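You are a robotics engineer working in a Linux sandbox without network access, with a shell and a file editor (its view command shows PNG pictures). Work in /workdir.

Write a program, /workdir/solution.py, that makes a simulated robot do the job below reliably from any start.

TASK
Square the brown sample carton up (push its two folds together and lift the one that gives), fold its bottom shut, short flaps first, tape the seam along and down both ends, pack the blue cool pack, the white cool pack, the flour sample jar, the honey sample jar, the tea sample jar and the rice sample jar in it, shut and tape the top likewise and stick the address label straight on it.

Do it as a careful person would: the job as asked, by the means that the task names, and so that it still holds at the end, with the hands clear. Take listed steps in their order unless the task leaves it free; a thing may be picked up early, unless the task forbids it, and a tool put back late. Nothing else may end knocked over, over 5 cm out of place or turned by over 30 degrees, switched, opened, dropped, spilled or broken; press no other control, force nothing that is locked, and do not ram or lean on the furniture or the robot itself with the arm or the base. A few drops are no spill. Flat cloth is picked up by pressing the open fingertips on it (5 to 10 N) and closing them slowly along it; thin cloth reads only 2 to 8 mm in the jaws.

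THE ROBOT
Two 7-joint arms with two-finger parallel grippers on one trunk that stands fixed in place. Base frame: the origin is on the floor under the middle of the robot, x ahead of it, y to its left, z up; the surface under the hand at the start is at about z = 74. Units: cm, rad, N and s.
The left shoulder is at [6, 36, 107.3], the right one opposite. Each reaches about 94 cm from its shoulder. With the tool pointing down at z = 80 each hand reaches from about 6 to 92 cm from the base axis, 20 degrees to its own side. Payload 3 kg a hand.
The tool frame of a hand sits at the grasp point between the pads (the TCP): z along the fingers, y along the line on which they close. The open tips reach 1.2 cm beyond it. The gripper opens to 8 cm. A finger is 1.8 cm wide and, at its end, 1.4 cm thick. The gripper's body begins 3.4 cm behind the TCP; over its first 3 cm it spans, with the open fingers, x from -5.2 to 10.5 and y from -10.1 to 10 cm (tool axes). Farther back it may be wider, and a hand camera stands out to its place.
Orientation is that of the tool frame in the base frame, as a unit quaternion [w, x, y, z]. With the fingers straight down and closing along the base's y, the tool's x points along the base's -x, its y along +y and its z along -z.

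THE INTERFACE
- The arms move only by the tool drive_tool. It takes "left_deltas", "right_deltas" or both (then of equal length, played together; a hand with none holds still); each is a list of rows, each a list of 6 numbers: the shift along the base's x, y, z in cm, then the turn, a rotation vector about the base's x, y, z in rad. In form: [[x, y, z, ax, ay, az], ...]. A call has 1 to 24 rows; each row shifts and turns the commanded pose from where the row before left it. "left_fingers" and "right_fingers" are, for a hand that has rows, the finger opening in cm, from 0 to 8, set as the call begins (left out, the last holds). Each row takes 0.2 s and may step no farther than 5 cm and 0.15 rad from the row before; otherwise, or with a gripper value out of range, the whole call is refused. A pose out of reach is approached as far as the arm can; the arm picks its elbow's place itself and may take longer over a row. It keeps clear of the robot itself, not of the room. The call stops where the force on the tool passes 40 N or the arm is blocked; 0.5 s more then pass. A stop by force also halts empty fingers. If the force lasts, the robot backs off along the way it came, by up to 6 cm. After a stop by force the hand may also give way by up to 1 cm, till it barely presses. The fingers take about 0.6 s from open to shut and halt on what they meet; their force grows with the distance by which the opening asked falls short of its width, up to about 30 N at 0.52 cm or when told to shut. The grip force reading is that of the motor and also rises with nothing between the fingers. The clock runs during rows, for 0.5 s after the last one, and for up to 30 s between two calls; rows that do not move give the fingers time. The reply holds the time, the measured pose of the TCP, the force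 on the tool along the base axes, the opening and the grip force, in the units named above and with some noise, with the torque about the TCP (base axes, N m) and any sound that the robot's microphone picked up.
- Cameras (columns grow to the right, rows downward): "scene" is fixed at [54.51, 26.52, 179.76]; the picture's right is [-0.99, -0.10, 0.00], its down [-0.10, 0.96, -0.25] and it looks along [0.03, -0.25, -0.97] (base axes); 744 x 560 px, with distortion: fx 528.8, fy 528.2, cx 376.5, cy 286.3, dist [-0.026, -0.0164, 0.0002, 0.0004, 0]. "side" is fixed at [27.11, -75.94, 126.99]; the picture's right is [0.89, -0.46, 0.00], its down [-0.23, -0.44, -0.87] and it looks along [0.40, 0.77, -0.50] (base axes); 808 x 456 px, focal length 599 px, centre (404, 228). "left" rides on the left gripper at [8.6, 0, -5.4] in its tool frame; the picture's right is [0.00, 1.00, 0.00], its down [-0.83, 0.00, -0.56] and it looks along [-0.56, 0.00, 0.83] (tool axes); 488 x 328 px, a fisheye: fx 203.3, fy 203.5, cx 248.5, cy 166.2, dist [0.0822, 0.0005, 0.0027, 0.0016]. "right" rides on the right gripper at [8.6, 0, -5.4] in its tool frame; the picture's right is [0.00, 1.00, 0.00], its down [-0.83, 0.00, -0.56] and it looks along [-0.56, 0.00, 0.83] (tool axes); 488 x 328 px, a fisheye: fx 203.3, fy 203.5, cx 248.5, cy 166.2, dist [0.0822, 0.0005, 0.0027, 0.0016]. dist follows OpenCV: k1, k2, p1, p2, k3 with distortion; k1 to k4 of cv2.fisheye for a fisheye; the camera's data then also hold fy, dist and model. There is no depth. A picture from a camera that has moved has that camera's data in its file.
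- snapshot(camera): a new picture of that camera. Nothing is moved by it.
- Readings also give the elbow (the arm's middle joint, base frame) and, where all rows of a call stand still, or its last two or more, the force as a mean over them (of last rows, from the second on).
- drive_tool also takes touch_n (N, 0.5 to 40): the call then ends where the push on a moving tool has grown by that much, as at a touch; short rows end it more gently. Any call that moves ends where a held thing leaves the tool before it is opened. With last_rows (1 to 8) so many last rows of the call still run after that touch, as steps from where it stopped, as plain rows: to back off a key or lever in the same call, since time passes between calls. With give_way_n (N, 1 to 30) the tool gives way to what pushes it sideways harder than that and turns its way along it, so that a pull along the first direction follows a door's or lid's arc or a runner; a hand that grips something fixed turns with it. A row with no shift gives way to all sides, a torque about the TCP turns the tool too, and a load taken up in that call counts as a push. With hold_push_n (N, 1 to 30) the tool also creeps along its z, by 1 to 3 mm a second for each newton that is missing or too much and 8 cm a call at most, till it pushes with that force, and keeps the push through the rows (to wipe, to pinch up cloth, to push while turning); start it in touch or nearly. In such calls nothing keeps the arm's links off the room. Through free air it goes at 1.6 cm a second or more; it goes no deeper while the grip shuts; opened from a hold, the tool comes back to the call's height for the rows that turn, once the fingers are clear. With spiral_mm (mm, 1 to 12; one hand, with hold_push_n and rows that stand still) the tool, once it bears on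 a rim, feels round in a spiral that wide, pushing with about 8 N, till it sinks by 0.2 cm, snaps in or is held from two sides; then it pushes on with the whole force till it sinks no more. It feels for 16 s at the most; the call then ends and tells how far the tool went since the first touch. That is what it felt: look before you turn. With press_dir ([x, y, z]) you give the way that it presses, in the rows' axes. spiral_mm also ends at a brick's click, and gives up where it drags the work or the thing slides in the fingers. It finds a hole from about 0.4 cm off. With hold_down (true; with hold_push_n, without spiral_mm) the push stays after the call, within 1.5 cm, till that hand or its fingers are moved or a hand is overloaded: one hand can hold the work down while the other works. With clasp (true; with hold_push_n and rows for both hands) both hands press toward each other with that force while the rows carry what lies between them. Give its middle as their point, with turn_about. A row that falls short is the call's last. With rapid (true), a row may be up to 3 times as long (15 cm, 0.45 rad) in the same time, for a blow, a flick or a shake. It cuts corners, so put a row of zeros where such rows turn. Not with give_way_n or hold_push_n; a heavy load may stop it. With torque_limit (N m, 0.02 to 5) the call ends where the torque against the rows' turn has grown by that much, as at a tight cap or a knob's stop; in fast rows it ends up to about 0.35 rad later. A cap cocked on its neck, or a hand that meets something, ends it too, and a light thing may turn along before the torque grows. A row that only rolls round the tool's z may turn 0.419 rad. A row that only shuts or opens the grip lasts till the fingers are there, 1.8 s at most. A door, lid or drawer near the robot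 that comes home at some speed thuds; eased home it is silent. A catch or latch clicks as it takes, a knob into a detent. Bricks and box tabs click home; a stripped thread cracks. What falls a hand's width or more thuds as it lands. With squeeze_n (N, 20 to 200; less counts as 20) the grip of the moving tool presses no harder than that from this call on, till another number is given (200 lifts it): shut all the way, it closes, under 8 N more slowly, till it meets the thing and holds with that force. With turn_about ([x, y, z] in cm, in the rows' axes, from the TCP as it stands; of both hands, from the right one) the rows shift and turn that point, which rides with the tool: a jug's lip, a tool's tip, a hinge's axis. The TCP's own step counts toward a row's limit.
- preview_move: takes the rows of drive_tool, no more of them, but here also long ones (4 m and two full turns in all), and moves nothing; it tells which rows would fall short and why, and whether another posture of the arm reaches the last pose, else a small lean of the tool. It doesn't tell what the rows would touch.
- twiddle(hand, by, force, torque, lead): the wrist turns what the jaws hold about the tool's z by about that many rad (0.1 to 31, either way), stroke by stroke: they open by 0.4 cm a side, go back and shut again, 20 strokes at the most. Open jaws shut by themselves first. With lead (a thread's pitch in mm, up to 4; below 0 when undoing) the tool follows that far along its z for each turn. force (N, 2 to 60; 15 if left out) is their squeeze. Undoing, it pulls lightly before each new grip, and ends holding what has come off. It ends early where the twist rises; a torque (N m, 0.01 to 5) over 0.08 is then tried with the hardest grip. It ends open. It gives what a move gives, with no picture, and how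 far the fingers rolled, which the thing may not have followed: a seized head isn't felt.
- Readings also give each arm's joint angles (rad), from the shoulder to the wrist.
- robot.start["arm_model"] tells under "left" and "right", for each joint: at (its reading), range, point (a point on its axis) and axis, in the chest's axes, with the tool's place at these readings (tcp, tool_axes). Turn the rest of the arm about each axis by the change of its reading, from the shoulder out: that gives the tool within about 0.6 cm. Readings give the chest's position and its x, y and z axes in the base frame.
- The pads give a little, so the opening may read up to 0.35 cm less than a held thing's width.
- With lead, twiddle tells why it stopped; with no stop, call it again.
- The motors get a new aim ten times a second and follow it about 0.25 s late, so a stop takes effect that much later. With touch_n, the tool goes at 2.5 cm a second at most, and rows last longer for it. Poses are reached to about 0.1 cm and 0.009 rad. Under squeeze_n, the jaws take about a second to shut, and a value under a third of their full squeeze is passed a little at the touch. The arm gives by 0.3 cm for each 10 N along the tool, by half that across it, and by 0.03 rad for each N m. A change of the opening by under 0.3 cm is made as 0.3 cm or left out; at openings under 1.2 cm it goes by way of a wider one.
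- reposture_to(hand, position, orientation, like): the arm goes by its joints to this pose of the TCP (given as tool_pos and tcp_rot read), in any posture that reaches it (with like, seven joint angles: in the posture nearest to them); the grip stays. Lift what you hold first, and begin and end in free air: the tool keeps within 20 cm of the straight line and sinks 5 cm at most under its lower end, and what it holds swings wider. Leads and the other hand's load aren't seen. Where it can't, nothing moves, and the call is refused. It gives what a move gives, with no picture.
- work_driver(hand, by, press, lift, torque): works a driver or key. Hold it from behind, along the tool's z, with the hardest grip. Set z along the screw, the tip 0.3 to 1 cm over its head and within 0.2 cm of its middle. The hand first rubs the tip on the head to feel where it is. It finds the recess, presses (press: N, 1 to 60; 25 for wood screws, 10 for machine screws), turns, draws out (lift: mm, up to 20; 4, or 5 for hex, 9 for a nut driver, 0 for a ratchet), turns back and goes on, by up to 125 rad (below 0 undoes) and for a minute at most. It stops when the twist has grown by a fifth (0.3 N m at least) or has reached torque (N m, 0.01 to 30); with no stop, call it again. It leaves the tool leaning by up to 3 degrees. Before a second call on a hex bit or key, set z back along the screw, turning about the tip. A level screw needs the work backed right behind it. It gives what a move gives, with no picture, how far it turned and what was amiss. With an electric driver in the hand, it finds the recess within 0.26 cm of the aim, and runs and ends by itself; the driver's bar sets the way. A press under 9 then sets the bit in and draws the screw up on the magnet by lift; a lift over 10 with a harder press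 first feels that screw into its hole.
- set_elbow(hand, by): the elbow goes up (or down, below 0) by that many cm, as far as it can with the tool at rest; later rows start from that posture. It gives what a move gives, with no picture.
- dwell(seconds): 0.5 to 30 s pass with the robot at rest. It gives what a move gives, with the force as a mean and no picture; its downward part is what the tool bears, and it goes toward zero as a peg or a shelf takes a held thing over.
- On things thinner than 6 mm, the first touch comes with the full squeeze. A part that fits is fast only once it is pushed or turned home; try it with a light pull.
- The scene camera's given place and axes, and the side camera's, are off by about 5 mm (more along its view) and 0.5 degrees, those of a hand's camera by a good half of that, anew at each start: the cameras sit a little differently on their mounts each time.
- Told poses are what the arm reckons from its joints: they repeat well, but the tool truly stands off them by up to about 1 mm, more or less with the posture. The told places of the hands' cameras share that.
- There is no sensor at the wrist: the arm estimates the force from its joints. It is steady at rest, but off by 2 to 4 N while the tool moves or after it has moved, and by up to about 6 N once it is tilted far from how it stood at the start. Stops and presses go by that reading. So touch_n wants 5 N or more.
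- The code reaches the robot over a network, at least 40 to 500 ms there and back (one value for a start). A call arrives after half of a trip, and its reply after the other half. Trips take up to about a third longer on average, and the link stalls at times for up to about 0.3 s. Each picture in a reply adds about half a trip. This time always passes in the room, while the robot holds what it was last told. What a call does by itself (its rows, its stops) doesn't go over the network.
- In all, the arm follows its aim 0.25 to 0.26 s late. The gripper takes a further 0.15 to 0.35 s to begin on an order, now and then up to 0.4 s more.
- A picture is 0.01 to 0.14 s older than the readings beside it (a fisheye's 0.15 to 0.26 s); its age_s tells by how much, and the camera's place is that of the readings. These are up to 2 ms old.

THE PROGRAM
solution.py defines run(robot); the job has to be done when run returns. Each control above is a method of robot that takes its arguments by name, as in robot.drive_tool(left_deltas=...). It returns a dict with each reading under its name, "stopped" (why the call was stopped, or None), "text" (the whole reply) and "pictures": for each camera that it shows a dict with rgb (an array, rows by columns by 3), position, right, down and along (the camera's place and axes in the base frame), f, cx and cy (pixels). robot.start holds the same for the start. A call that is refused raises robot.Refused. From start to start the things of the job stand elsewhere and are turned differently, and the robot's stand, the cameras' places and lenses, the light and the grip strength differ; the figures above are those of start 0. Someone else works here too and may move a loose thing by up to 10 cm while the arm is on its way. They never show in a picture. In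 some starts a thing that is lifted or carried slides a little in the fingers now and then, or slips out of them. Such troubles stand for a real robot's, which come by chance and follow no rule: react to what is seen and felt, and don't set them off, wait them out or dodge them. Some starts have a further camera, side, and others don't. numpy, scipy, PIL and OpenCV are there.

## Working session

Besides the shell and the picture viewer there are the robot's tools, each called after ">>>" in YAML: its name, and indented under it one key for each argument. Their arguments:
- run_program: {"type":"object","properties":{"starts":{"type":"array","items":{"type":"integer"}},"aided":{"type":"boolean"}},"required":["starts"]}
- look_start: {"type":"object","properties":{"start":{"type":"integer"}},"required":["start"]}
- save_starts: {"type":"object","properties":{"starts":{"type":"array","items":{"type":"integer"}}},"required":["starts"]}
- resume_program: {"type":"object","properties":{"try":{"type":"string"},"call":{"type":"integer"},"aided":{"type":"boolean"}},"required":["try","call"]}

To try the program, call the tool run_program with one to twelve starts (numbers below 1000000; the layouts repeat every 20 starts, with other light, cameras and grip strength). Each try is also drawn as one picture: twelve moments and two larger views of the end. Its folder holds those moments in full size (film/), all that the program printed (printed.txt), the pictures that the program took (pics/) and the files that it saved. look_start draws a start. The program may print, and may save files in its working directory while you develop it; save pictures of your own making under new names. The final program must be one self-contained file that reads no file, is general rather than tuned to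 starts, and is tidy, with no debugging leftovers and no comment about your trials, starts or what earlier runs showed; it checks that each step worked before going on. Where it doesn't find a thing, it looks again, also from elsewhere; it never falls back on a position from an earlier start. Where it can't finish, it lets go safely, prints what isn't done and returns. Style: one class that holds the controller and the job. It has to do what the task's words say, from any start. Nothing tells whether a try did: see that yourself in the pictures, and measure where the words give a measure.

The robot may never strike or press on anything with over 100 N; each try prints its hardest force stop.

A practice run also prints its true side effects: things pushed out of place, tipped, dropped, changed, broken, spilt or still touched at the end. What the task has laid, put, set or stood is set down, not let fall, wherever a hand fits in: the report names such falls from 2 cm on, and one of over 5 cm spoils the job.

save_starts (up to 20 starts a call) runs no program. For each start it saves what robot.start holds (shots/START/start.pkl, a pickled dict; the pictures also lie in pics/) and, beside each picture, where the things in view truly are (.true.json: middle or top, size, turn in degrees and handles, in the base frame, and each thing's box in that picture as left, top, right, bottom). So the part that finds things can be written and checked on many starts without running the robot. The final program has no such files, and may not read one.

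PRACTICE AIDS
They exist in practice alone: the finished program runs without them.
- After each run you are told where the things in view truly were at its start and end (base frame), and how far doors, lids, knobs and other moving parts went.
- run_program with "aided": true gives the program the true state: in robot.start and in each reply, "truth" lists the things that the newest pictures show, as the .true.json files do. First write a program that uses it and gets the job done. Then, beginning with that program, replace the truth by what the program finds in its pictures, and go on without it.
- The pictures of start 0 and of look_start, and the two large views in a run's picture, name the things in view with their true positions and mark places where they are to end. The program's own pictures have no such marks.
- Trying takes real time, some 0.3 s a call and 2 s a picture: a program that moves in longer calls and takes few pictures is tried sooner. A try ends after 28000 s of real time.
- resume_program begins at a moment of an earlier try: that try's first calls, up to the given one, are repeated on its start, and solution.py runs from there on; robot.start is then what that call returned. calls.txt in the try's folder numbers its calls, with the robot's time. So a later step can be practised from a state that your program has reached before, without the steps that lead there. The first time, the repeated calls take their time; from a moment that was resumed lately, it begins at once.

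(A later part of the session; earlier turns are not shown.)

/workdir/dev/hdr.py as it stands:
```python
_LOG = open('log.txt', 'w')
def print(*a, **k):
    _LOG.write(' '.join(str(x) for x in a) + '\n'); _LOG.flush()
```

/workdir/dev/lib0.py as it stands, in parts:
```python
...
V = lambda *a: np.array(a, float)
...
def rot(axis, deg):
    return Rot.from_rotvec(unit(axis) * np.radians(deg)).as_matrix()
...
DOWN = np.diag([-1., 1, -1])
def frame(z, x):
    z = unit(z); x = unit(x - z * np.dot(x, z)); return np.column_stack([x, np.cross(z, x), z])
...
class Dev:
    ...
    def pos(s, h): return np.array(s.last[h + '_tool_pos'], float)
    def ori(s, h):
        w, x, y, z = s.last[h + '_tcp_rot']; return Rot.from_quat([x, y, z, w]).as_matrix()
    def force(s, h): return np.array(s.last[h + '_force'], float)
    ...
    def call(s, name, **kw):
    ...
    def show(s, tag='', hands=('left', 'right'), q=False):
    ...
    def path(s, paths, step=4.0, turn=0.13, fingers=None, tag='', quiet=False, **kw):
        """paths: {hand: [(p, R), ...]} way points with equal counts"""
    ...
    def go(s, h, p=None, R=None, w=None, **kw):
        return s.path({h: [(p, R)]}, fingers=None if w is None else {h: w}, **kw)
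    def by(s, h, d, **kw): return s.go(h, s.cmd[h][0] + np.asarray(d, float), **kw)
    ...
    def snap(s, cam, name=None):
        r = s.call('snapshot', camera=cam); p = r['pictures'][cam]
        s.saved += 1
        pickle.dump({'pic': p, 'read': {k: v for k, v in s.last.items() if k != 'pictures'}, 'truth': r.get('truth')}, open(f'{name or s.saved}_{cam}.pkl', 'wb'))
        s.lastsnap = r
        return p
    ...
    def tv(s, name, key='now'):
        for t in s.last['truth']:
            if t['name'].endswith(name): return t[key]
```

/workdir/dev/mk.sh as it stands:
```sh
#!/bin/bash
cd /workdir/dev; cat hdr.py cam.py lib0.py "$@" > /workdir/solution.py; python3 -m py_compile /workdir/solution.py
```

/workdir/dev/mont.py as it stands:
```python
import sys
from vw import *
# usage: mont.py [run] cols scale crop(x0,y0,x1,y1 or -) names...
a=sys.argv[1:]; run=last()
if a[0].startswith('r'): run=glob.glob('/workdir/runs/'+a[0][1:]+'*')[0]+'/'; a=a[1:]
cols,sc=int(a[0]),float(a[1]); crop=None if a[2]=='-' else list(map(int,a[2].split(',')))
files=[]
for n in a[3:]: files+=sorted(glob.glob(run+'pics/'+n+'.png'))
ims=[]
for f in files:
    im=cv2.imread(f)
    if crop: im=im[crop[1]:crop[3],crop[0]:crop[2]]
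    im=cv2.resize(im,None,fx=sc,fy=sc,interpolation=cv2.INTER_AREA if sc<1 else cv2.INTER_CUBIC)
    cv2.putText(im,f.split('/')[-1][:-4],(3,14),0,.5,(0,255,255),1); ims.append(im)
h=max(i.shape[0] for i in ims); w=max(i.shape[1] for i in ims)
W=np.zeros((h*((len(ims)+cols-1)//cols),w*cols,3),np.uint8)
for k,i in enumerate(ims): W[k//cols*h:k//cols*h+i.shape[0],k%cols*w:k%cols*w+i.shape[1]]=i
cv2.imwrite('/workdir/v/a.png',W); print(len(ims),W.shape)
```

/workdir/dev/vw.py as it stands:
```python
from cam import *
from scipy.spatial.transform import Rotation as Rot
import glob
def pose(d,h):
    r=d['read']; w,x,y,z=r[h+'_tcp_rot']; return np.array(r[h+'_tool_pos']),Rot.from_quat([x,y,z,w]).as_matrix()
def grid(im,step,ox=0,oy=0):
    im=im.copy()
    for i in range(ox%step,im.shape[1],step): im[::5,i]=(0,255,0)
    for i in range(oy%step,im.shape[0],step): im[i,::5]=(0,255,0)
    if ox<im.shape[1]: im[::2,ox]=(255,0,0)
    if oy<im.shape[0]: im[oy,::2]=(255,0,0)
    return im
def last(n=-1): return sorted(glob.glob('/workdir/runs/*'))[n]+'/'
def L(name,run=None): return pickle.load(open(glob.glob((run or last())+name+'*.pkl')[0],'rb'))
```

View /workdir/v/a.png

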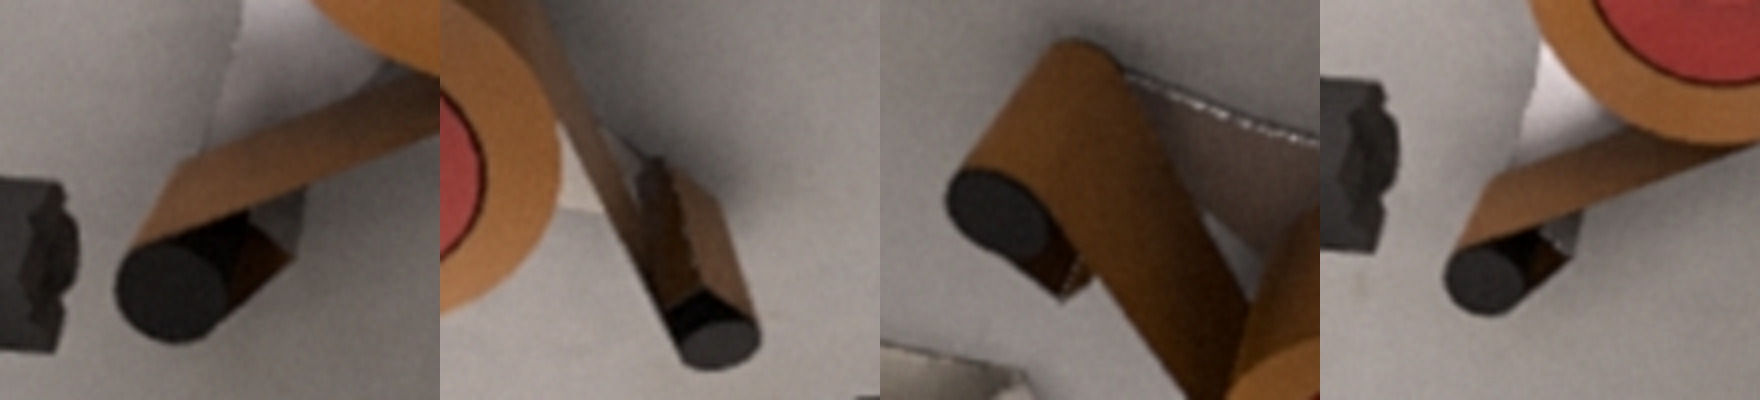

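View /workdir/v/leaf.png

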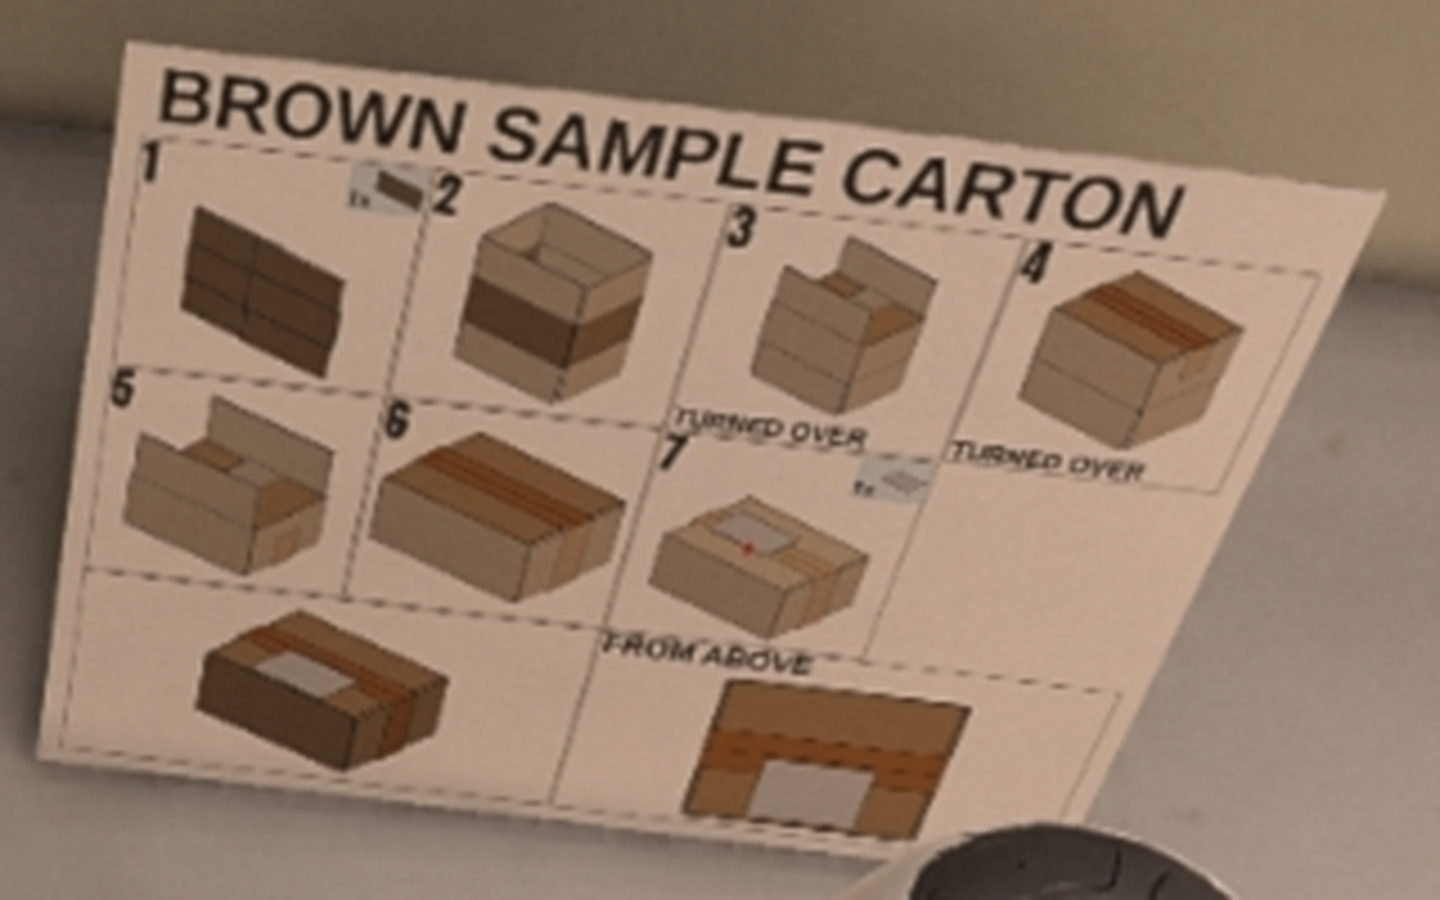

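```bash
cd /workdir/dev
cat > e6.py <<'E'
def run(robot):
    s = Dev(robot); s.keys = ('lw',)
    s.snap('side')
    def side_pose(sg, tilt, y, z):      # sg=+1 left hand; finger side face at y, lowest corner at z
        R = rot(X, -sg * tilt) @ frame(-Z, sg * Y)
        return (V(59, y, z + (1.8 * np.sin(np.radians(tilt)) if tilt > 0 else 0)) - R @ V(-.9, 0, 1.2), R)
    def strad(tilt, y, z):
        R = rot(X, tilt) @ DOWN
        return (V(59, y, z + 1.4 * np.sin(np.radians(tilt))) - R @ V(0, -4, 1.2), R)
    # left tilt, right kind, right tilt, right z0, lift
    cfgs = [(8, 's', 9, 74.12, 2.5), (8, 's', 6, 74.7, 2.5), (15, 's', 18, 74.12, 2.5), (8, 's', 6, 74.7, 5), (8, 'f', -8, 74.12, 2.5), (0, 'f', -8, 74.12, 2.5), (8, 'f', 0, 74.12, 2.5), (8, 'f', -15, 74.12, 2.5), (15, 'f', -8, 74.12, 2.5)]
    for lt, kind, rt, z0, rl in cfgs:
        c = s.tv('carton', 'centre'); yl = c[1] + 12; yr = yl - 41
        LP = lambda y, z: side_pose(1, lt, y, z)
        RP = (lambda y, z: strad(rt, y, z)) if kind == 's' else (lambda y, z: side_pose(-1, rt, y, z))
        s.path({'left': [LP(yl + .7, 85)], 'right': [RP(yr - .7, 85)]}, fingers={'left': 4, 'right': 8 if kind == 's' else 4}, quiet=True)
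        s.path({'left': [LP(yl + .7, 74.12)], 'right': [RP(yr - .7, z0)]}, step=2.5, quiet=True)
        for i in range(25):
            s.call('drive_tool', right_deltas=[[0,.1,0,0,0,0],[0]*6], left_deltas=[[0,-.1,0,0,0,0],[0]*6])
            if s.force('left')[1] - s.force('right')[1] > 12: break
        print('CFG', lt, kind, rt, z0, rl); s.show('pinched')
        s.path({'left': [(None, None)], 'right': [(s.cmd['right'][0] + V(0, rl * rl / 82, rl), None)]}, step=.5, tag='lift')
        o = ''
        for i in range(14):
            r = s.call('drive_tool', right_deltas=[[0,.1,0,0,0,0],[0]*6], left_deltas=[[0,-.1,0,0,0,0],[0]*6])
            o += f" {s.force('left')[1]:.0f}:{s.tv('left wall'):.1f}"
            if r['stopped'] or s.tv('left wall') > 4.5: break
        print(o)
        s.path({'left': [LP(yl + .2, 74.3)], 'right': [RP(yr - .2, z0+.3)]}, step=.5, quiet=True)
        s.path({'left': [LP(yl + .9, 74.3), LP(yl + .9, 85)], 'right': [RP(yr - 1.2, z0+.3), RP(yr - 1.2, 85)]}, quiet=True)
        if s.tv('left wall') > 2.2:
            s.go('right', V(59, yl - 18, 85), quiet=True); s.go('right', V(59, yl - 18, 76.5), step=1.5, tag='flatten'); s.go('right', V(59, yl - 18, 85), quiet=True)
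E
./mk.sh e6.py; cat ../runs/012_start9/calls.txt | head -12
```

```text
1 0.1 s snapshot
2 3.3 s drive_tool
3 4.8 s drive_tool
4 6.0 s drive_tool
5 7.5 s drive_tool
6 8.5 s drive_tool
7 9.5 s drive_tool
8 10.5 s drive_tool
9 11.4 s drive_tool
10 12.4 s drive_tool
11 13.4 s drive_tool
12 14.3 s drive_tool
```

```bash
cd /workdir/dev; cat > e6.py <<'E'
def run(robot):
    s = Dev(robot); s.keys = ('lw',)
    s.snap('side')
    def side_pose(sg, tilt, y, z):      # sg=+1 left hand; finger side face at y, lowest corner at z
        R = rot(X, -sg * tilt) @ frame(-Z, sg * Y)
        return (V(59, y, z + (1.8 * np.sin(np.radians(tilt)) if tilt > 0 else 0)) - R @ V(-.9, 0, 1.2), R)
    def strad(tilt, y, z):
        R = rot(X, tilt) @ DOWN
        return (V(59, y, z + 1.4 * np.sin(np.radians(tilt))) - R @ V(0, -4, 1.2), R)
    # left tilt, right kind, right tilt, right z0, lift right, lift left
    cfgs = [(0, 'f', -8, 74.12, 2.5, 0), (0, 's', 6, 74.7, 2.5, 0), (0, 's', 6, 74.7, 6, 0), (5, 's', 6, 74.7, 2.5, 0), (5, 's', 9, 74.12, 2.5, 0), (-8, 's', 6, 74.7, 2.5, 0), (0, 's', 6, 74.7, 4, 4), (0, 'f', -8, 74.12, 4, 4), (-8, 'f', -8, 74.12, 2.5, 0), (0, 'f', -15, 74.12, 2.5, 0)]
    for lt, kind, rt, z0, rl, ll in cfgs:
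        c = s.tv('carton', 'centre'); yl = c[1] + 12; yr = yl - 41
        LP = lambda y, z: side_pose(1, lt, y, z)
        RP = (lambda y, z: strad(rt, y, z)) if kind == 's' else (lambda y, z: side_pose(-1, rt, y, z))
        s.path({'left': [LP(yl + .5, 85)], 'right': [RP(yr - .5, 85)]}, fingers={'left': 4, 'right': 8 if kind == 's' else 4}, quiet=True)
        s.path({'left': [LP(yl + .5, 74.12)], 'right': [RP(yr - .5, z0)]}, step=2.5, quiet=True)
        for i in range(15):
            s.call('drive_tool', right_deltas=[[0,.1,0,0,0,0],[0]*6], left_deltas=[[0,-.1,0,0,0,0],[0]*6])
            if s.force('left')[1] - s.force('right')[1] > 12: break
        print('CFG', lt, kind, rt, z0, rl, ll, i); 
        s.path({'left': [(s.cmd['left'][0] + ll * Z, None)], 'right': [(s.cmd['right'][0] + V(0, (rl-ll) ** 2 / 82, rl), None)]}, step=.5, tag='lift')
        o = ''
        for i in range(14):
            r = s.call('drive_tool', right_deltas=[[0,.1,0,0,0,0],[0]*6], left_deltas=[[0,-.1,0,0,0,0],[0]*6])
            o += f" {s.force('left')[1]:.0f}:{s.tv('left wall'):.1f}"
            if r['stopped'] or s.tv('left wall') > 4.5: break
        print(o)
        s.path({'left': [LP(yl + .2, 74.3)], 'right': [RP(yr - .2, z0+.3)]}, step=.5, quiet=True)
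        s.path({'left': [LP(yl + .9, 74.3), LP(yl + .9, 85)], 'right': [RP(yr - 1.2, z0+.3), RP(yr - 1.2, 85)]}, quiet=True)
        if s.tv('left wall') > 2.2:
            s.go('right', V(59, yl - 18, 85), quiet=True); s.go('right', V(59, yl - 18, 76.5), step=1.5, tag='flatten'); s.go('right', V(59, yl - 18, 85), quiet=True)
E
./mk.sh e6.py
```

```text
(no output)
```

>>> run_program:
  starts: [9]
  aided: true

```text
start 9: the program ran to its end; ended at 226 s after 178 calls; force stops 1, the hardest at 40 N; side effects: none; picture: runs/015_start9/film.png
truly, at the start (base frame, cm): brown sample carton middle [59.0, -8.5, 74.2], turned -90.0 degrees; blue cool pack middle [45.9, 35.7, 75.2], turned -120.0 degrees; brown sample carton inside top [54.5, -8.5, 82.8], turned -90.0 degrees; white cool pack middle [57.3, 36.7, 75.2], turned -44.0 degrees; flour sample jar middle [48.5, 10.0, 76.0], turned -102.0 degrees; honey sample jar middle [44.9, 18.2, 76.0], turned 13.0 degrees; tea sample jar middle [57.0, 10.0, 76.0], turned -75.0 degrees; rice sample jar middle [44.9, 26.5, 76.0], turned 106.0 degrees; address label middle [72.0, 16.5, 81.5], turned -90.0 degrees; brown sample carton left bottom flap middle [50.0, -5.0, 74.9], turned to 0.0 degrees (shut 90.0, open 0.0); brown sample carton front bottom flap middle [49.6, -8.5, 74.2], turned to 0.0 degrees (shut 90.0, open 0.0); brown sample carton left wall middle [59.0, -5.0, 74.9], turned to 2.0 degrees (shut 90.0, open 0.0); brown sample carton back bottom flap middle [49.6, -25.5, 75.2], turned to 0.0 degrees (shut 90.0, open 0.0); brown sample carton left top flap middle [68.0, -5.0, 74.9], turned to 0.0 degrees (shut 90.0, open 0.0); brown sample carton back wall middle [59.0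, -25.5, 75.2], turned to 178.0 degrees (shut 90.0, open 0.0); brown sample carton front top flap middle [68.4, -8.5, 74.2], turned to 0.0 degrees (shut 90.0, open 0.0)
truly, at the end (base frame, cm): brown sample carton middle [59.1, -9.1, 74.2], turned -90.0 degrees; blue cool pack middle [45.9, 35.7, 75.2], turned -120.0 degrees; brown sample carton inside top [54.7, -9.1, 82.8], turned -90.0 degrees; white cool pack middle [57.3, 36.7, 75.2], turned -44.0 degrees; flour sample jar middle [48.5, 10.0, 76.0], turned -102.0 degrees; honey sample jar middle [44.9, 18.2, 76.0], turned 13.0 degrees; tea sample jar middle [57.0, 10.0, 76.0], turned -75.0 degrees; rice sample jar middle [44.9, 26.5, 76.0], turned 106.0 degrees; address label middle [72.0, 16.5, 81.5], turned -90.0 degrees; brown sample carton left wall middle [59.1, -5.6, 74.9], turned to 2.0 degrees (shut 90.0, open 0.0); brown sample carton back wall middle [59.2, -26.1, 75.2], turned to 178.0 degrees (shut 90.0, open 0.0); brown sample carton front bottom flap middle [49.7, -9.2, 74.2], turned to 0.1 degrees (shut 90.0, open 0.0); brown sample carton front top flap middle [68.5, -9.1, 74.2], turned to 0.1 degrees (shut 90.0, open 0.0); brown sample carton left bottom flap middle [50.1, -5.7, 74.9], turned to 0.1 degrees (shut 90.0, open 0.0); brown sample carton left top flap middle [68.1, -5.6, 74.9], turned to 0.1 degrees (shut 90.0, open 0.0); brown sample carton back bottom flap middle [49.8, -26.2, 75.2], turned to 0.1 degrees (shut 90.0, open 0.0)
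truly, parts that move: brown sample carton left bottom flap turns from 90 (shut) to 0 (open) degrees: 0 at the start, 0 to 0.1 on the way, 0.1 at the end; brown sample carton front bottom flap turns from 90 (shut) to 0 (open) degrees: 0 at the start, 0 to 0.1 on the way, 0.1 at the end; brown sample carton left wall turns from 90 (shut) to 0 (open) degrees: 2 at the start, 2 to 23.5 on the way, 2 at the end; brown sample carton back bottom flap turns from 90 (shut) to 0 (open) degrees: 0 at the start, 0 to 0.1 on the way, 0.1 at the end; brown sample carton left top flap turns from 90 (shut) to 0 (open) degrees: 0 at the start, 0 to 0.1 on the way, 0.1 at the end; brown sample carton back wall turns from 90 (shut) to 0 (open) degrees: 178 at the start, 156.6 to 178 on the way, 178 at the end; brown sample carton front top flap turns from 90 (shut) to 0 (open) degrees: 0 at the start, 0 to 0.1 on the way, 0.1 at the end; brown sample carton right wall turns from 90 (shut) to 0 (open) degrees: 2 at the start, 2 to 23.4 on the way, 3.5 at the end
```

```bash
cd /workdir/dev; ./lg 170
```

```text
/workdir/runs/015_start9/
CFG 0 f -8 74.12 2.5 0 6
[11] 14s lift L[59.01,4.42,75.32] F[-1,4,5] w3.99 R[58.95,-38.13,77.88] F[1,-5,0] w3.99 C[59.0,-8.4,74.9]y-90t3 lw=2
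 6:2.0 8:2.0 11:2.0 14:2.0 14:2.0 16:2.0 18:10.3
CFG 0 s 6 74.7 2.5 0 7
[31] 37s lift L[59.01,4.45,75.31] F[-2,6,6] w3.99 R[59.02,-33.43,78.9] F[1,-6,-1] w7.99 C[59.0,-8.4,74.9]y-90t4 lw=2
 8:2.0 9:2.0 11:2.0 13:2.0 15:2.0 17:2.0 19:2.0 21:2.0 21:11.2
CFG 0 s 6 74.7 6 0 9
[55] 65s lift L[58.94,4.46,75.33] F[0,6,2] w3.99 R[59.05,-32.99,82.43] F[0,-8,-1] w7.99 C[59.0,-8.3,75.9]y-90t8 lw=2
 9:2.0 11:2.0 13:2.0 14:2.0 16:2.0 18:2.0 12:23.5
[66] 79s flatten R[59.09,-14.41,76.98] F[-2,-2,10] w7.99 C[59.0,-8.4,74.2]y-90t0 lw=2
CFG 5 s 6 74.7 2.5 0 7
[78] 93s lift L[59.1,4.45,75.4] F[-1,5,3] w3.99 R[59.04,-33.35,78.94] F[0,-4,-1] w7.99 C[59.0,-8.5,74.2]y-90t0 lw=10
 9:10.5
[83] 100s flatten R[59.05,-14.48,76.98] F[-4,-3,10] w7.99 C[59.1,-8.4,74.2]y-90t0 lw=2
CFG 5 s 9 74.12 2.5 0 7
[95] 114s lift L[59.08,4.38,75.39] F[0,5,1] w3.99 R[59.0,-33.5,78.62] F[0,-4,-1] w7.99 C[59.0,-8.6,74.2]y-90t0 lw=10
 7:10.7
[100] 123s flatten R[59.08,-14.52,77.15] F[-4,0,15] w7.95 C[59.1,-8.5,74.2]y-90t0 lw=2
CFG -8 s 6 74.7 2.5 0 7
[112] 138s lift L[59.08,4.1,75.46] F[0,4,2] w3.99 R[59.02,-33.56,78.92] F[0,-4,0] w7.99 C[59.0,-8.7,74.2]y-90t0 lw=10
 8:10.7
[117] 146s flatten R[59.06,-14.64,76.98] F[-1,-1,10] w7.99 C[59.0,-8.6,74.2]y-90t0 lw=2
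CFG 0 s 6 74.7 4 4 7
[129] 160s lift L[59.07,4.11,79.2] F[-2,5,0] w3.99 R[58.93,-33.68,80.38] F[1,-5,-2] w7.99 C[59.0,-8.7,77.2]y-90t4 lw=11
 5:11.3
CFG 0 f -8 74.12 4 4 7
[143] 180s lift L[59.07,3.95,79.21] F[-1,2,0] w3.99 R[58.96,-38.49,79.45] F[0,-5,-2] w3.99 C[59.0,-8.8,77.0]y-90t5 lw=14
 3:15.4
CFG -8 f -8 74.12 2.5 0 6
[156] 196s lift L[59.11,3.68,75.44] F[-1,5,4] w3.99 R[58.95,-38.67,77.98] F[0,-5,-1] w3.99 C[59.0,-9.1,74.2]y-90t0 lw=11
 5:10.7
[161] 203s flatten R[59.08,-15.13,76.7] F[0,-3,4] w3.99 C[59.1,-9.0,74.2]y-90t0 lw=2
CFG 0 f -15 74.12 2.5 0 6
[172] 217s lift L[59.08,3.68,75.34] F[-1,6,7] w3.99 R[59.02,-38.78,77.97] F[1,-5,-1] w3.99 C[59.1,-9.2,74.2]y-90t0 lw=10
 8:10.3
[177] 224s flatten R[59.0,-15.36,76.79] F[-1,-3,7] w4.03 C[59.1,-9.1,74.2]y-90t0 lw=2
```

```bash
cd /workdir/dev
cat > p1.py <<'E'
ZT = 74.0
def sind(a): return np.sin(np.radians(a))
def cosd(a): return np.cos(np.radians(a))
def square(s, A, ex, shift, over=147):
    ey = np.cross(Z, ex)
    RL = lambda lean: rot(ex, -lean) @ frame(-Z, ey)
    RR = lambda tilt: rot(ex, tilt) @ frame(-Z, -ex)
    cl, cr = V(-.9, 0, .9), V(0, -4, .7)
    LP = lambda p, lean=0: (p - RL(lean) @ cl, RL(lean))
    RP = lambda p, tilt=7: (p - RR(tilt) @ cr, RR(tilt))
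    pl, pr = A + .5 * ey + .42 * Z, A - 41.5 * ey + 1.15 * Z
    s.path({'left': [LP(pl + 10 * Z)], 'right': [RP(pr + 10 * Z)]}, fingers={'left': 4, 'right': 8}, quiet=True)
    s.path({'left': [LP(pl)], 'right': [RP(pr)]}, step=2.5, quiet=True)
    def squeeze(): return (s.force('left') - s.force('right')) @ ey / 2
    f0 = squeeze()
    for i in range(15):
        pl = pl - .1 * ey; pr = pr + .1 * ey
        s.path({'left': [LP(pl)] * 2, 'right': [RP(pr)] * 2}, quiet=True)
        if squeeze() - f0 > 6: break
    s.show('pinched')
    pr = pr + 4 * Z + .22 * ey
    s.path({'left': [LP(pl)], 'right': [RP(pr)]}, step=.6, tag='lift')
    top = 0
    for i in range(25):
        pr = pr + .2 * ey
        s.path({'left': [LP(pl)] * 2, 'right': [RP(pr)] * 2}, quiet=True)
        f = squeeze() - f0; top = max(top, f); print('  ', round(f, 1), s.tv('left wall'))
        if f < top - 3: break
    def arc(th): return -(24 + 17 * cosd(th) - .45) * ey + (17 * sind(th) + .1) * Z
    L, R = [], []
    for th in np.arange(20, 81, 5):
        k = np.interp(th, [30, 75], [0, 1])
        a = A + shift * k + (.42 + np.interp(th, [20, 35], [0, 1.2])) * Z - .2 * ey
        L.append(LP(a, np.interp(th, [40, 75], [0, 28]))); R.append(RP(a + arc(th) - np.interp(th, [20, 60], [0, .35]) * ey))
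    for k in range(0, len(L), 3): s.path({'left': L[k:k + 3], 'right': R[k:k + 3]}, step=2, tag=f'arc{k}')
    s.snap('side')
    f0 = s.force('right')[2]
    for i in range(20):
        s.by('right', -.25 * Z, quiet=True)
        if s.force('right')[2] - f0 > 7: break
    s.show('pressed')
    s.path({'left': [(s.cmd['left'][0] + 3 * ey + 2 * Z, None), (s.cmd['left'][0] + 16 * ey + 25 * Z, RL(0))]})
    tip = V(0, 4.7, 1.2)
    p = s.cmd['right'][0] + s.cmd['right'][1] @ tip; th = 80.
    while th < over - .1:
        n = min(th + 4, over)
        rad = -cosd(th) * ey + sind(th) * Z
        fr = s.force('right') @ rad
        p = p + 17 * ((cosd(th) - cosd(n)) * ey + (sind(n) - sind(th)) * Z) + np.clip((fr - 7) / 60, -.15, .3) * rad
        th = n; Rr = RR(np.interp(th, [84, 104], [7, -3]))
        s.path({'right': [(p - Rr @ tip, Rr)] * 2}, tag=f'{th:.0f} fr{fr:.0f}')
        if th > 112: th = 180 - np.degrees(np.arcsin(min(1, ((s.pos('right') + s.ori('right') @ tip)[2] - ZT - .75) / 17)))
        if abs(th - over) < 1: break
    s.snap('side')
    back = [(p + 17 * ((cosd(th) - cosd(n)) * ey + (sind(n) - sind(th)) * Z) + .8 * Z - Rr @ tip, Rr) for n in np.linspace(th, 95, 7)]
    s.path({'right': back + [(back[-1][0] + 6 * Z, Rr)]}, step=2, tag='released')
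    s.snap('side'); s.show()
def run(robot):
    s = Dev(robot); s.keys = ('lw', 'rw', 'kw')
    s.snap('side')
    square(s, V(59, 3.5, ZT), X, V(-1, -12, 0))
E
./mk.sh p1.py
```

```text
(no output)
```

>>> run_program:
  starts: [9]
  aided: true

```text
start 9: the program ran to its end; ended at 66 s after 68 calls; force stops 2, the hardest at 40 N; side effects: none; picture: runs/016_start9/film.png
truly, at the start (base frame, cm): brown sample carton middle [59.0, -8.5, 74.2], turned -90.0 degrees; blue cool pack middle [45.9, 35.7, 75.2], turned -120.0 degrees; brown sample carton inside top [54.5, -8.5, 82.8], turned -90.0 degrees; white cool pack middle [57.3, 36.7, 75.2], turned -44.0 degrees; flour sample jar middle [48.5, 10.0, 76.0], turned -102.0 degrees; honey sample jar middle [44.9, 18.2, 76.0], turned 13.0 degrees; tea sample jar middle [57.0, 10.0, 76.0], turned -75.0 degrees; rice sample jar middle [44.9, 26.5, 76.0], turned 106.0 degrees; address label middle [72.0, 16.5, 81.5], turned -90.0 degrees; brown sample carton left bottom flap middle [50.0, -5.0, 74.9], turned to 0.0 degrees (shut 90.0, open 0.0); brown sample carton front bottom flap middle [49.6, -8.5, 74.2], turned to 0.0 degrees (shut 90.0, open 0.0); brown sample carton left wall middle [59.0, -5.0, 74.9], turned to 2.0 degrees (shut 90.0, open 0.0); brown sample carton back bottom flap middle [49.6, -25.5, 75.2], turned to 0.0 degrees (shut 90.0, open 0.0); brown sample carton left top flap middle [68.0, -5.0, 74.9], turned to 0.0 degrees (shut 90.0, open 0.0); brown sample carton back wall middle [59.0, -25.5, 75.2], turned to 178.0 degrees (shut 90.0, open 0.0); brown sample carton front top flap middle [68.4, -8.5, 74.2], turned to 0.0 degrees (shut 90.0, open 0.0)
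truly, at the end (base frame, cm): brown sample carton middle [58.5, -13.8, 74.2], turned -89.0 degrees; blue cool pack middle [45.9, 35.7, 75.2], turned -120.0 degrees; brown sample carton inside top [54.0, -13.9, 82.8], turned -89.0 degrees; white cool pack middle [57.3, 36.7, 75.2], turned -44.0 degrees; flour sample jar middle [48.5, 10.0, 76.0], turned -102.0 degrees; honey sample jar middle [44.9, 18.2, 76.0], turned 13.0 degrees; tea sample jar middle [57.0, 10.0, 76.0], turned -75.0 degrees; rice sample jar middle [44.9, 26.5, 76.0], turned 106.0 degrees; address label middle [72.0, 16.5, 81.5], turned -90.0 degrees; brown sample carton back wall middle [58.8, -30.8, 75.2], turned to 178.0 degrees (shut 90.0, open 0.0); brown sample carton right wall middle [58.8, -34.3, 74.5], turned to 2.0 degrees (shut 90.0, open 0.0); brown sample carton back bottom flap middle [49.4, -30.9, 75.1], turned to 0.2 degrees (shut 90.0, open 0.0); brown sample carton right bottom flap middle [49.9, -34.4, 74.5], turned to -0.0 degrees (shut 90.0, open 0.0); brown sample carton back top flap middle [68.2, -30.6, 75.1], turned to 0.2 degrees (shut 90.0, open 0.0); brown sample carton right top flap middle [67.8, -34.1, 74.5], turned to -0.0 degrees (shut 90.0, open 0.0); label feeder middle [74.6, 16.5, 77.7], turned -90.0 degrees
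truly, parts that move: brown sample carton left bottom flap turns from 90 (shut) to 0 (open) degrees: 0 at the start, 0 to 0 on the way, 0 at the end; brown sample carton front bottom flap turns from 90 (shut) to 0 (open) degrees: 0 at the start, 0 to 0 on the way, 0 at the end; brown sample carton left wall turns from 90 (shut) to 0 (open) degrees: 2 at the start, 2 to 2.1 on the way, 2 at the end; brown sample carton back bottom flap turns from 90 (shut) to 0 (open) degrees: 0 at the start, 0 to 0.2 on the way, 0.2 at the end; brown sample carton left top flap turns from 90 (shut) to 0 (open) degrees: 0 at the start, 0 to 0 on the way, 0 at the end; brown sample carton back wall turns from 90 (shut) to 0 (open) degrees: 178 at the start, 178 to 178 on the way, 178 at the end; brown sample carton front top flap turns from 90 (shut) to 0 (open) degrees: 0 at the start, 0 to 0.1 on the way, 0.1 at the end; brown sample carton right wall turns from 90 (shut) to 0 (open) degrees: 2 at the start, 2 to 2 on the way, 2 at the end
```

```bash
cd /workdir/dev; ./lg 170; python3 mont.py 4 .8 150,60,650,456 '*side'
```

```text
/workdir/runs/016_start9/
[11] 12s pinched L[59.06,4.4,75.33] F[-2,7,3] w3.99 R[59.06,-33.57,76.31] F[1,-9,-1] w7.99 C[59.1,-8.5,74.2]y-90t0 kw=178 lw=2 rw=2
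[12] 14s lift L[59.08,4.43,75.33] F[-1,7,2] w3.99 R[59.06,-33.36,80.32] F[1,-7,-1] w7.99 C[59.0,-8.4,75.4]y-90t6 kw=178 lw=2 rw=2
   8.4 2.0
   10.5 2.0
   12.0 2.0
   14.6 2.0
   16.5 2.0
   17.8 2.0
   20.2 2.0
   22.5 2.0
   24.4 2.0
   26.8 2.0
   29.5 2.0
   31.0 2.0
   33.4 2.1
   35.4 2.1
   0.4 2.0
[28] 30s arc0 L[59.03,4.32,76.05] F[-1,0,2] w3.99 R[59.06,-31.3,85.05] F[0,0,-1] w7.99 C[58.8,-8.6,74.2]y-89t0 kw=178 lw=2 rw=2
[29] 31s arc3 L[58.74,0.34,76.42] F[-2,1,2] w3.99 R[58.71,-32.75,88.92] F[1,0,0] w7.99 C[58.8,-8.6,74.2]y-89t0 kw=178 lw=2 rw=2
[30] 32s arc6 L[58.41,-3.46,76.41] F[1,2,6] w3.99 R[58.36,-33.3,91.66] F[1,-1,0] w7.99 C[58.8,-9.8,74.2]y-89t0 kw=178 lw=2 rw=2
[31] 34s arc9 L[58.21,-7.3,76.44] F[-2,2,11] w3.99 R[58.08,-33.24,93.37] F[1,0,-1] w7.99 C[58.6,-13.9,74.2]y-89t0 kw=178 lw=2 rw=2
[32] 34s arc12 L[58.21,-7.3,76.44] F[-2,1,12] w3.99 R[58.0,-31.72,93.72] F[0,-2,0] w7.99 C[58.6,-13.9,74.2]y-89t0 kw=178 lw=2 rw=2
[53] 50s pressed L[58.2,-7.35,76.44] F[-1,1,12] w3.99 R[58.01,-31.75,88.75] F[1,-2,0] w7.99 C[58.6,-14.0,74.2]y-89t0 kw=178 lw=2 rw=2
[54] 52s  L[58.04,8.69,100.92] F[-1,0,2] w3.99 C[58.5,-13.8,74.2]y-89t0 kw=178 rw=2
[55] 53s 84 fr-0 R[58.05,-30.54,88.74] F[1,-2,-1] w7.99 C[58.5,-13.8,74.2]y-89t0 kw=178 rw=2
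[56] 54s 88 fr-0 R[58.02,-29.35,88.87] F[0,-2,-1] w7.99 C[58.5,-13.8,74.2]y-89t0 kw=178 rw=2
[57] 55s 92 fr-1 R[57.96,-28.08,88.87] F[0,-2,-1] w7.99 C[58.5,-13.8,74.2]y-89t0 kw=178 rw=2
[58] 56s 96 fr-1 R[58.06,-26.9,88.89] F[0,-2,-1] w7.99 C[58.5,-13.8,74.2]y-89t0 kw=178 rw=2
[59] 57s 100 fr-1 R[58.03,-25.7,88.7] F[0,-1,0] w7.99 C[58.5,-13.8,74.2]y-89t0 kw=178 rw=2
[60] 58s 104 fr-1 R[58.05,-24.53,88.47] F[0,-2,-1] w7.99 C[58.5,-13.8,74.2]y-89t0 kw=178 lw=2 rw=2
[61] 58s 108 fr-1 R[58.06,-23.43,88.05] F[-1,-2,-1] w7.99 C[58.5,-13.8,74.2]y-89t0 kw=178 lw=2 rw=2
[62] 60s 112 fr-2 R[58.03,-22.33,87.5] F[0,-1,-1] w7.99 C[58.5,-13.8,74.2]y-89t0 kw=178 lw=2 rw=2
[63] 60s 116 fr-1 R[58.03,-21.3,86.96] F[0,-2,0] w7.99 C[58.5,-13.8,74.2]y-89t0 kw=178 lw=2 rw=2
[64] 61s 145 fr-1 R[58.04,-20.69,85.89] F[1,-1,0] w7.99 C[58.5,-13.8,74.2]y-89t0 kw=178 lw=2 rw=2
[65] 62s 147 fr-1 R[58.03,-20.46,85.34] F[0,-2,0] w7.99 C[58.5,-13.8,74.2]y-89t0 kw=178 lw=2
[67] 66s released R[58.05,-33.34,99.87] F[0,-1,-1] w7.99 C[58.5,-13.8,74.2]y-89t0 kw=178 rw=2
[68] 66s  L[58.05,8.66,100.95] F[0,-1,2] w3.99 R[58.05,-33.34,99.87] F[0,-1,-1] w7.99 C[58.5,-13.8,74.2]y-89t0 kw=178 rw=2
5 (634, 1600, 3)
```

```bash
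cd /workdir/dev; cat > e7.py <<'E'
def run(robot):
    s = Dev(robot); s.keys = ('lw',)
    s.snap('side')
    def LPf(tilt, y, z):      # inner tip edge at y, z
        R = rot(X, -tilt) @ frame(-Z, Y)
        return (V(59, y, z) - R @ V(-.9, 0, 1.2), R)
    def RPf(tilt, y, z):
        R = rot(X, tilt) @ DOWN
        return (V(59, y, z) - R @ V(0, -4, 1.2), R)
    cfgs = [(7, .3, 7, .9, 1.5), (7, .45, 7, .9, 1.5), (7, .25, 7, 1.05, 1.5), (7, .3, 7, .7, 1.5), (7, .3, 7, .3, 1.5), (0, .1, 7, .9, 1.5), (7, .3, 7, .9, 1.5)]
    for lt, hl, rt, hr, rl in cfgs:
        c = s.tv('carton', 'centre'); yl = c[1] + 12; yr = yl - 41
        LP = lambda y, z: LPf(lt, y, z); RP = lambda y, z: RPf(rt, y, z)
        s.path({'left': [LP(yl + .2, 82)], 'right': [RP(yr - .8, 82)]}, fingers={'left': 4, 'right': 8}, quiet=True)
        s.path({'left': [LP(yl + .2, 74 + hl)], 'right': [RP(yr - .8, 74 + hr)]}, step=2.5, tag='down')
        f0 = s.force('left')[1] - s.force('right')[1]
        for i in range(15):
            s.call('drive_tool', right_deltas=[[0,.1,0,0,0,0],[0]*6], left_deltas=[[0,-.1,0,0,0,0],[0]*6])
            if s.force('left')[1] - s.force('right')[1] - f0 > 10: break
        print('CFG', lt, hl, rt, hr, rl, i); 
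        s.path({'left': [(None, None)], 'right': [(s.cmd['right'][0] + V(0, .05, rl), None)]}, step=.5, tag='lift')
        o = ''
        for i in range(14):
            if s.tv('left wall') > 3: break
            r = s.call('drive_tool', right_deltas=[[0,.1,0,0,0,0],[0]*6], left_deltas=[[0,-.1,0,0,0,0],[0]*6])
            o += f" {s.force('left')[1]:.0f}:{s.tv('left wall'):.1f}"
            if r['stopped']: break
        print(o)
        s.path({'left': [LP(yl + .1, 74.3)], 'right': [RP(yr - .2, 75.2)]}, step=.5, quiet=True)
        s.path({'left': [LP(yl + .4, 74.3), LP(yl + .4, 82)], 'right': [RP(yr - 1.2, 75.2), RP(yr - 1.2, 82)]}, tag='off')
E
./mk.sh e7.py
```

```text
(no output)
```

>>> run_program:
  starts: [9]
  aided: true

```text
start 9: the program ran to its end; ended at 129 s after 124 calls; force stops 1, the hardest at 40 N; side effects: none; picture: runs/017_start9/film.png
truly, at the start (base frame, cm): brown sample carton middle [59.0, -8.5, 74.2], turned -90.0 degrees; blue cool pack middle [45.9, 35.7, 75.2], turned -120.0 degrees; brown sample carton inside top [54.5, -8.5, 82.8], turned -90.0 degrees; white cool pack middle [57.3, 36.7, 75.2], turned -44.0 degrees; flour sample jar middle [48.5, 10.0, 76.0], turned -102.0 degrees; honey sample jar middle [44.9, 18.2, 76.0], turned 13.0 degrees; tea sample jar middle [57.0, 10.0, 76.0], turned -75.0 degrees; rice sample jar middle [44.9, 26.5, 76.0], turned 106.0 degrees; address label middle [72.0, 16.5, 81.5], turned -90.0 degrees; brown sample carton left bottom flap middle [50.0, -5.0, 74.9], turned to 0.0 degrees (shut 90.0, open 0.0); brown sample carton front bottom flap middle [49.6, -8.5, 74.2], turned to 0.0 degrees (shut 90.0, open 0.0); brown sample carton left wall middle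 [59.0, -5.0, 74.9], turned to 2.0 degrees (shut 90.0, open 0.0); brown sample carton back bottom flap middle [49.6, -25.5, 75.2], turned to 0.0 degrees (shut 90.0, open 0.0); brown sample carton left top flap middle [68.0, -5.0, 74.9], turned to 0.0 degrees (shut 90.0, open 0.0); brown sample carton back wall middle [59.0, -25.5, 75.2], turned to 178.0 degrees (shut 90.0, open 0.0); brown sample carton front top flap middle [68.4, -8.5, 74.2], turned to 0.0 degrees (shut 90.0, open 0.0)
truly, at the end (base frame, cm): brown sample carton middle [58.9, -11.1, 74.2], turned -90.0 degrees; blue cool pack middle [45.9, 35.7, 75.2], turned -120.0 degrees; brown sample carton inside top [54.4, -11.1, 82.8], turned -90.0 degrees; white cool pack middle [57.3, 36.7, 75.2], turned -44.0 degrees; flour sample jar middle [48.5, 10.0, 76.0], turned -102.0 degrees; honey sample jar middle [44.9, 18.2, 76.0], turned 13.0 degrees; tea sample jar middle [57.0, 10.0, 76.0], turned -75.0 degrees; rice sample jar middle [44.9, 26.5, 76.0], turned 106.0 degrees; address label middle [72.0, 16.5, 81.5], turned -90.0 degrees; brown sample carton right wall middle [58.9, -31.7, 74.5], turned to 2.0 degrees (shut 90.0, open 0.0); brown sample carton back wall middle [58.9, -28.1, 75.2], turned to 178.0 degrees (shut 90.0, open 0.0); brown sample carton left wall middle [58.9, -7.6, 74.9], turned to 2.0 degrees (shut 90.0, open 0.0); brown sample carton right top flap middle [67.9, -31.6, 74.5], turned to -0.0 degrees (shut 90.0, open 0.0); brown sample carton right bottom flap middle [49.9, -31.6, 74.5], turned to -0.0 degrees (shut 90.0, open 0.0); brown sample carton back top flap middle [68.3, -28.1, 75.2], turned to 0.1 degrees (shut 90.0, open 0.0); brown sample carton left top flap middle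 [67.8, -7.6, 74.9], turned to 0.0 degrees (shut 90.0, open 0.0)
truly, parts that move: brown sample carton left bottom flap turns from 90 (shut) to 0 (open) degrees: 0 at the start, 0 to 0 on the way, 0 at the end; brown sample carton front bottom flap turns from 90 (shut) to 0 (open) degrees: 0 at the start, 0 to 0 on the way, 0 at the end; brown sample carton left wall turns from 90 (shut) to 0 (open) degrees: 2 at the start, 2 to 7.2 on the way, 2 at the end; brown sample carton back bottom flap turns from 90 (shut) to 0 (open) degrees: 0 at the start, 0 to 0.1 on the way, 0.1 at the end; brown sample carton left top flap turns from 90 (shut) to 0 (open) degrees: 0 at the start, 0 to 0 on the way, 0 at the end; brown sample carton back wall turns from 90 (shut) to 0 (open) degrees: 178 at the start, 172.8 to 178 on the way, 178 at the end; brown sample carton front top flap turns from 90 (shut) to 0 (open) degrees: 0 at the start, 0 to 0 on the way, 0 at the end; brown sample carton right wall turns from 90 (shut) to 0 (open) degrees: 2 at the start, 2 to 7.2 on the way, 2 at the end
```

```bash
cd /workdir/dev; ./lg 150 | grep -v down
```

```text
/workdir/runs/017_start9/
CFG 7 0.3 7 0.9 1.5 6
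[11] 13s lift L[59.02,4.18,75.42] F[-1,4,5] w3.99 R[58.98,-33.86,78.18] F[1,-6,0] w7.99 C[59.0,-8.8,74.6]y-90t2 lw=2
 6:2.0 8:3.1
[15] 17s off L[59.0,4.94,83.05] F[-1,0,1] w3.99 R[59.03,-34.88,83.68] F[0,0,-2] w7.99 C[59.0,-8.6,74.2]y-90t0 lw=2
CFG 7 0.45 7 0.9 1.5 7
[26] 28s lift L[58.98,4.06,75.47] F[-1,5,2] w3.99 R[59.05,-34.0,78.16] F[-1,-6,-1] w7.99 C[59.0,-8.9,74.6]y-90t2 lw=2
 8:2.3 9:7.2
[30] 32s off L[58.94,4.82,83.11] F[-1,1,2] w3.99 R[58.91,-34.98,83.8] F[1,-2,1] w7.99 C[59.0,-8.7,74.2]y-90t0 lw=2
CFG 7 0.25 7 1.05 1.5 6
[40] 43s lift L[58.98,3.97,75.41] F[-2,7,7] w3.99 R[59.0,-34.06,78.39] F[1,-6,-1] w7.99 C[59.0,-9.0,74.6]y-90t2 lw=2
 8:2.0 10:2.0 12:5.5
[45] 48s off L[58.94,4.75,83.08] F[0,-1,2] w3.99 R[58.99,-35.08,83.84] F[-1,-1,1] w7.99 C[59.0,-8.8,74.2]y-90t0 lw=2
CFG 7 0.3 7 0.7 1.5 7
[56] 59s lift L[59.0,3.89,75.41] F[-1,6,8] w3.99 R[59.03,-34.15,78.04] F[2,-7,-1] w7.99 C[58.9,-9.1,74.6]y-90t2 lw=2
 8:2.0 10:7.2
[60] 64s off L[58.94,4.69,82.99] F[0,0,2] w3.99 R[59.0,-35.2,83.84] F[1,0,-1] w7.99 C[59.0,-8.9,74.2]y-90t0 lw=2
CFG 7 0.3 7 0.3 1.5 7
[71] 75s lift L[59.02,3.74,75.4] F[0,5,6] w3.99 R[58.96,-34.32,77.63] F[0,-8,-2] w7.99 C[58.9,-9.2,74.6]y-90t2 lw=2
 8:2.0 8:2.0 11:2.0 13:2.0 16:2.0 19:2.0 21:2.0 22:2.0 24:7.2
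[82] 86s off L[58.94,4.51,82.99] F[-1,0,3] w3.99 R[58.95,-35.31,83.86] F[1,-1,0] w7.99 C[59.0,-9.0,74.2]y-90t0 lw=2
     | stopped in row 4 (left hand): the force on the tool passed its limit at 40 N (the readings are from after the stop); the commanded pose is now 
CFG 0 0.1 7 0.9 1.5 7
[93] 98s lift L[58.94,3.31,75.33] F[0,1,3] w3.99 R[58.93,-34.08,78.39] F[1,-2,-1] w7.99 C[58.9,-9.6,74.2]y-90t0 lw=2
 1:2.0 1:2.0 1:2.0 1:2.0 0:2.0 1:2.0 0:2.0 1:2.0 1:2.0 1:2.0 0:2.0 0:2.0 0:2.0 0:2.0
[109] 114s off L[58.95,4.32,83.14] F[1,0,1] w3.99 R[58.95,-35.43,83.65] F[1,-1,-2] w7.99 C[58.9,-11.0,74.2]y-90t0 lw=2
CFG 7 0.3 7 0.9 1.5 8
[121] 126s lift L[59.08,1.67,75.42] F[0,7,3] w3.99 R[59.01,-36.34,78.2] F[1,-8,-1] w7.99 C[58.9,-11.3,74.6]y-90t2 lw=2
 8:3.1
[124] 129s off L[58.93,2.51,83.0] F[-2,0,0] w3.99 R[58.93,-37.46,83.71] F[1,-2,-1] w7.99 C[58.9,-11.1,74.2]y-90t0 lw=2
```

```bash
cd /workdir/dev
python3 - <<'E'
t=open('p1.py').read()
t=t.replace("cl, cr = V(-.9, 0, .9), V(0, -4, .7)","cl, cr = V(-.9, 0, 1.2), V(0, -4, 1.2)")
t=t.replace("lambda p, lean=0:","lambda p, lean=6:")
t=t.replace("A + .5 * ey + .42 * Z, A - 41.5 * ey + 1.15 * Z","A + .4 * ey + .38 * Z, A - 41.6 * ey + .85 * Z")
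t=t.replace("> 6: break\n    s.show('pinched')","> 5: break\n    s.show('pinched')")
t=t.replace("pr + 4 * Z + .22 * ey","pr + 3 * Z + .15 * ey").replace("if f < top - 3: break","if f < top - 2.5 or s.tv('left wall') > 6: break")
t=t.replace("return -(24 + 17 * cosd(th) - .45) * ey + (17 * sind(th) + .1) * Z","return -(24 + 17 * cosd(th) + .4 * sind(th) - .3) * ey + 17 * sind(th) * Z")
t=t.replace("(.42 + np.interp(th, [20, 35], [0, 1.2])) * Z - .2 * ey","(.38 + np.interp(th, [20, 35], [0, 1.2])) * Z - .2 * ey")
t=t.replace("[40, 75], [0, 28]","[40, 75], [6, 28]").replace(" - np.interp(th, [20, 60], [0, .35]) * ey","")
t=t.replace("""    f0 = s.force('right')[2]
""","""    s.path({'left': [LP(a - .4 * Z, 28)], 'right': [RP(a + arc(80) - .6 * Z, 0)]}, step=.5, turn=.04, tag='level')
    f0 = -1
""").replace("[84, 104], [7, -3]","[80, 100], [0, -3]")
t=t.replace("""        s.by('right', -.25 * Z, quiet=True)
        if s.force('right')[2] - f0 > 7: break""","""        if s.force('right')[2] - f0 > 7: break
        s.by('right', -.2 * Z, quiet=True)""")
open('p1.py','w').write(t)
E
./mk.sh p1.py
```

```text
(no output)
```

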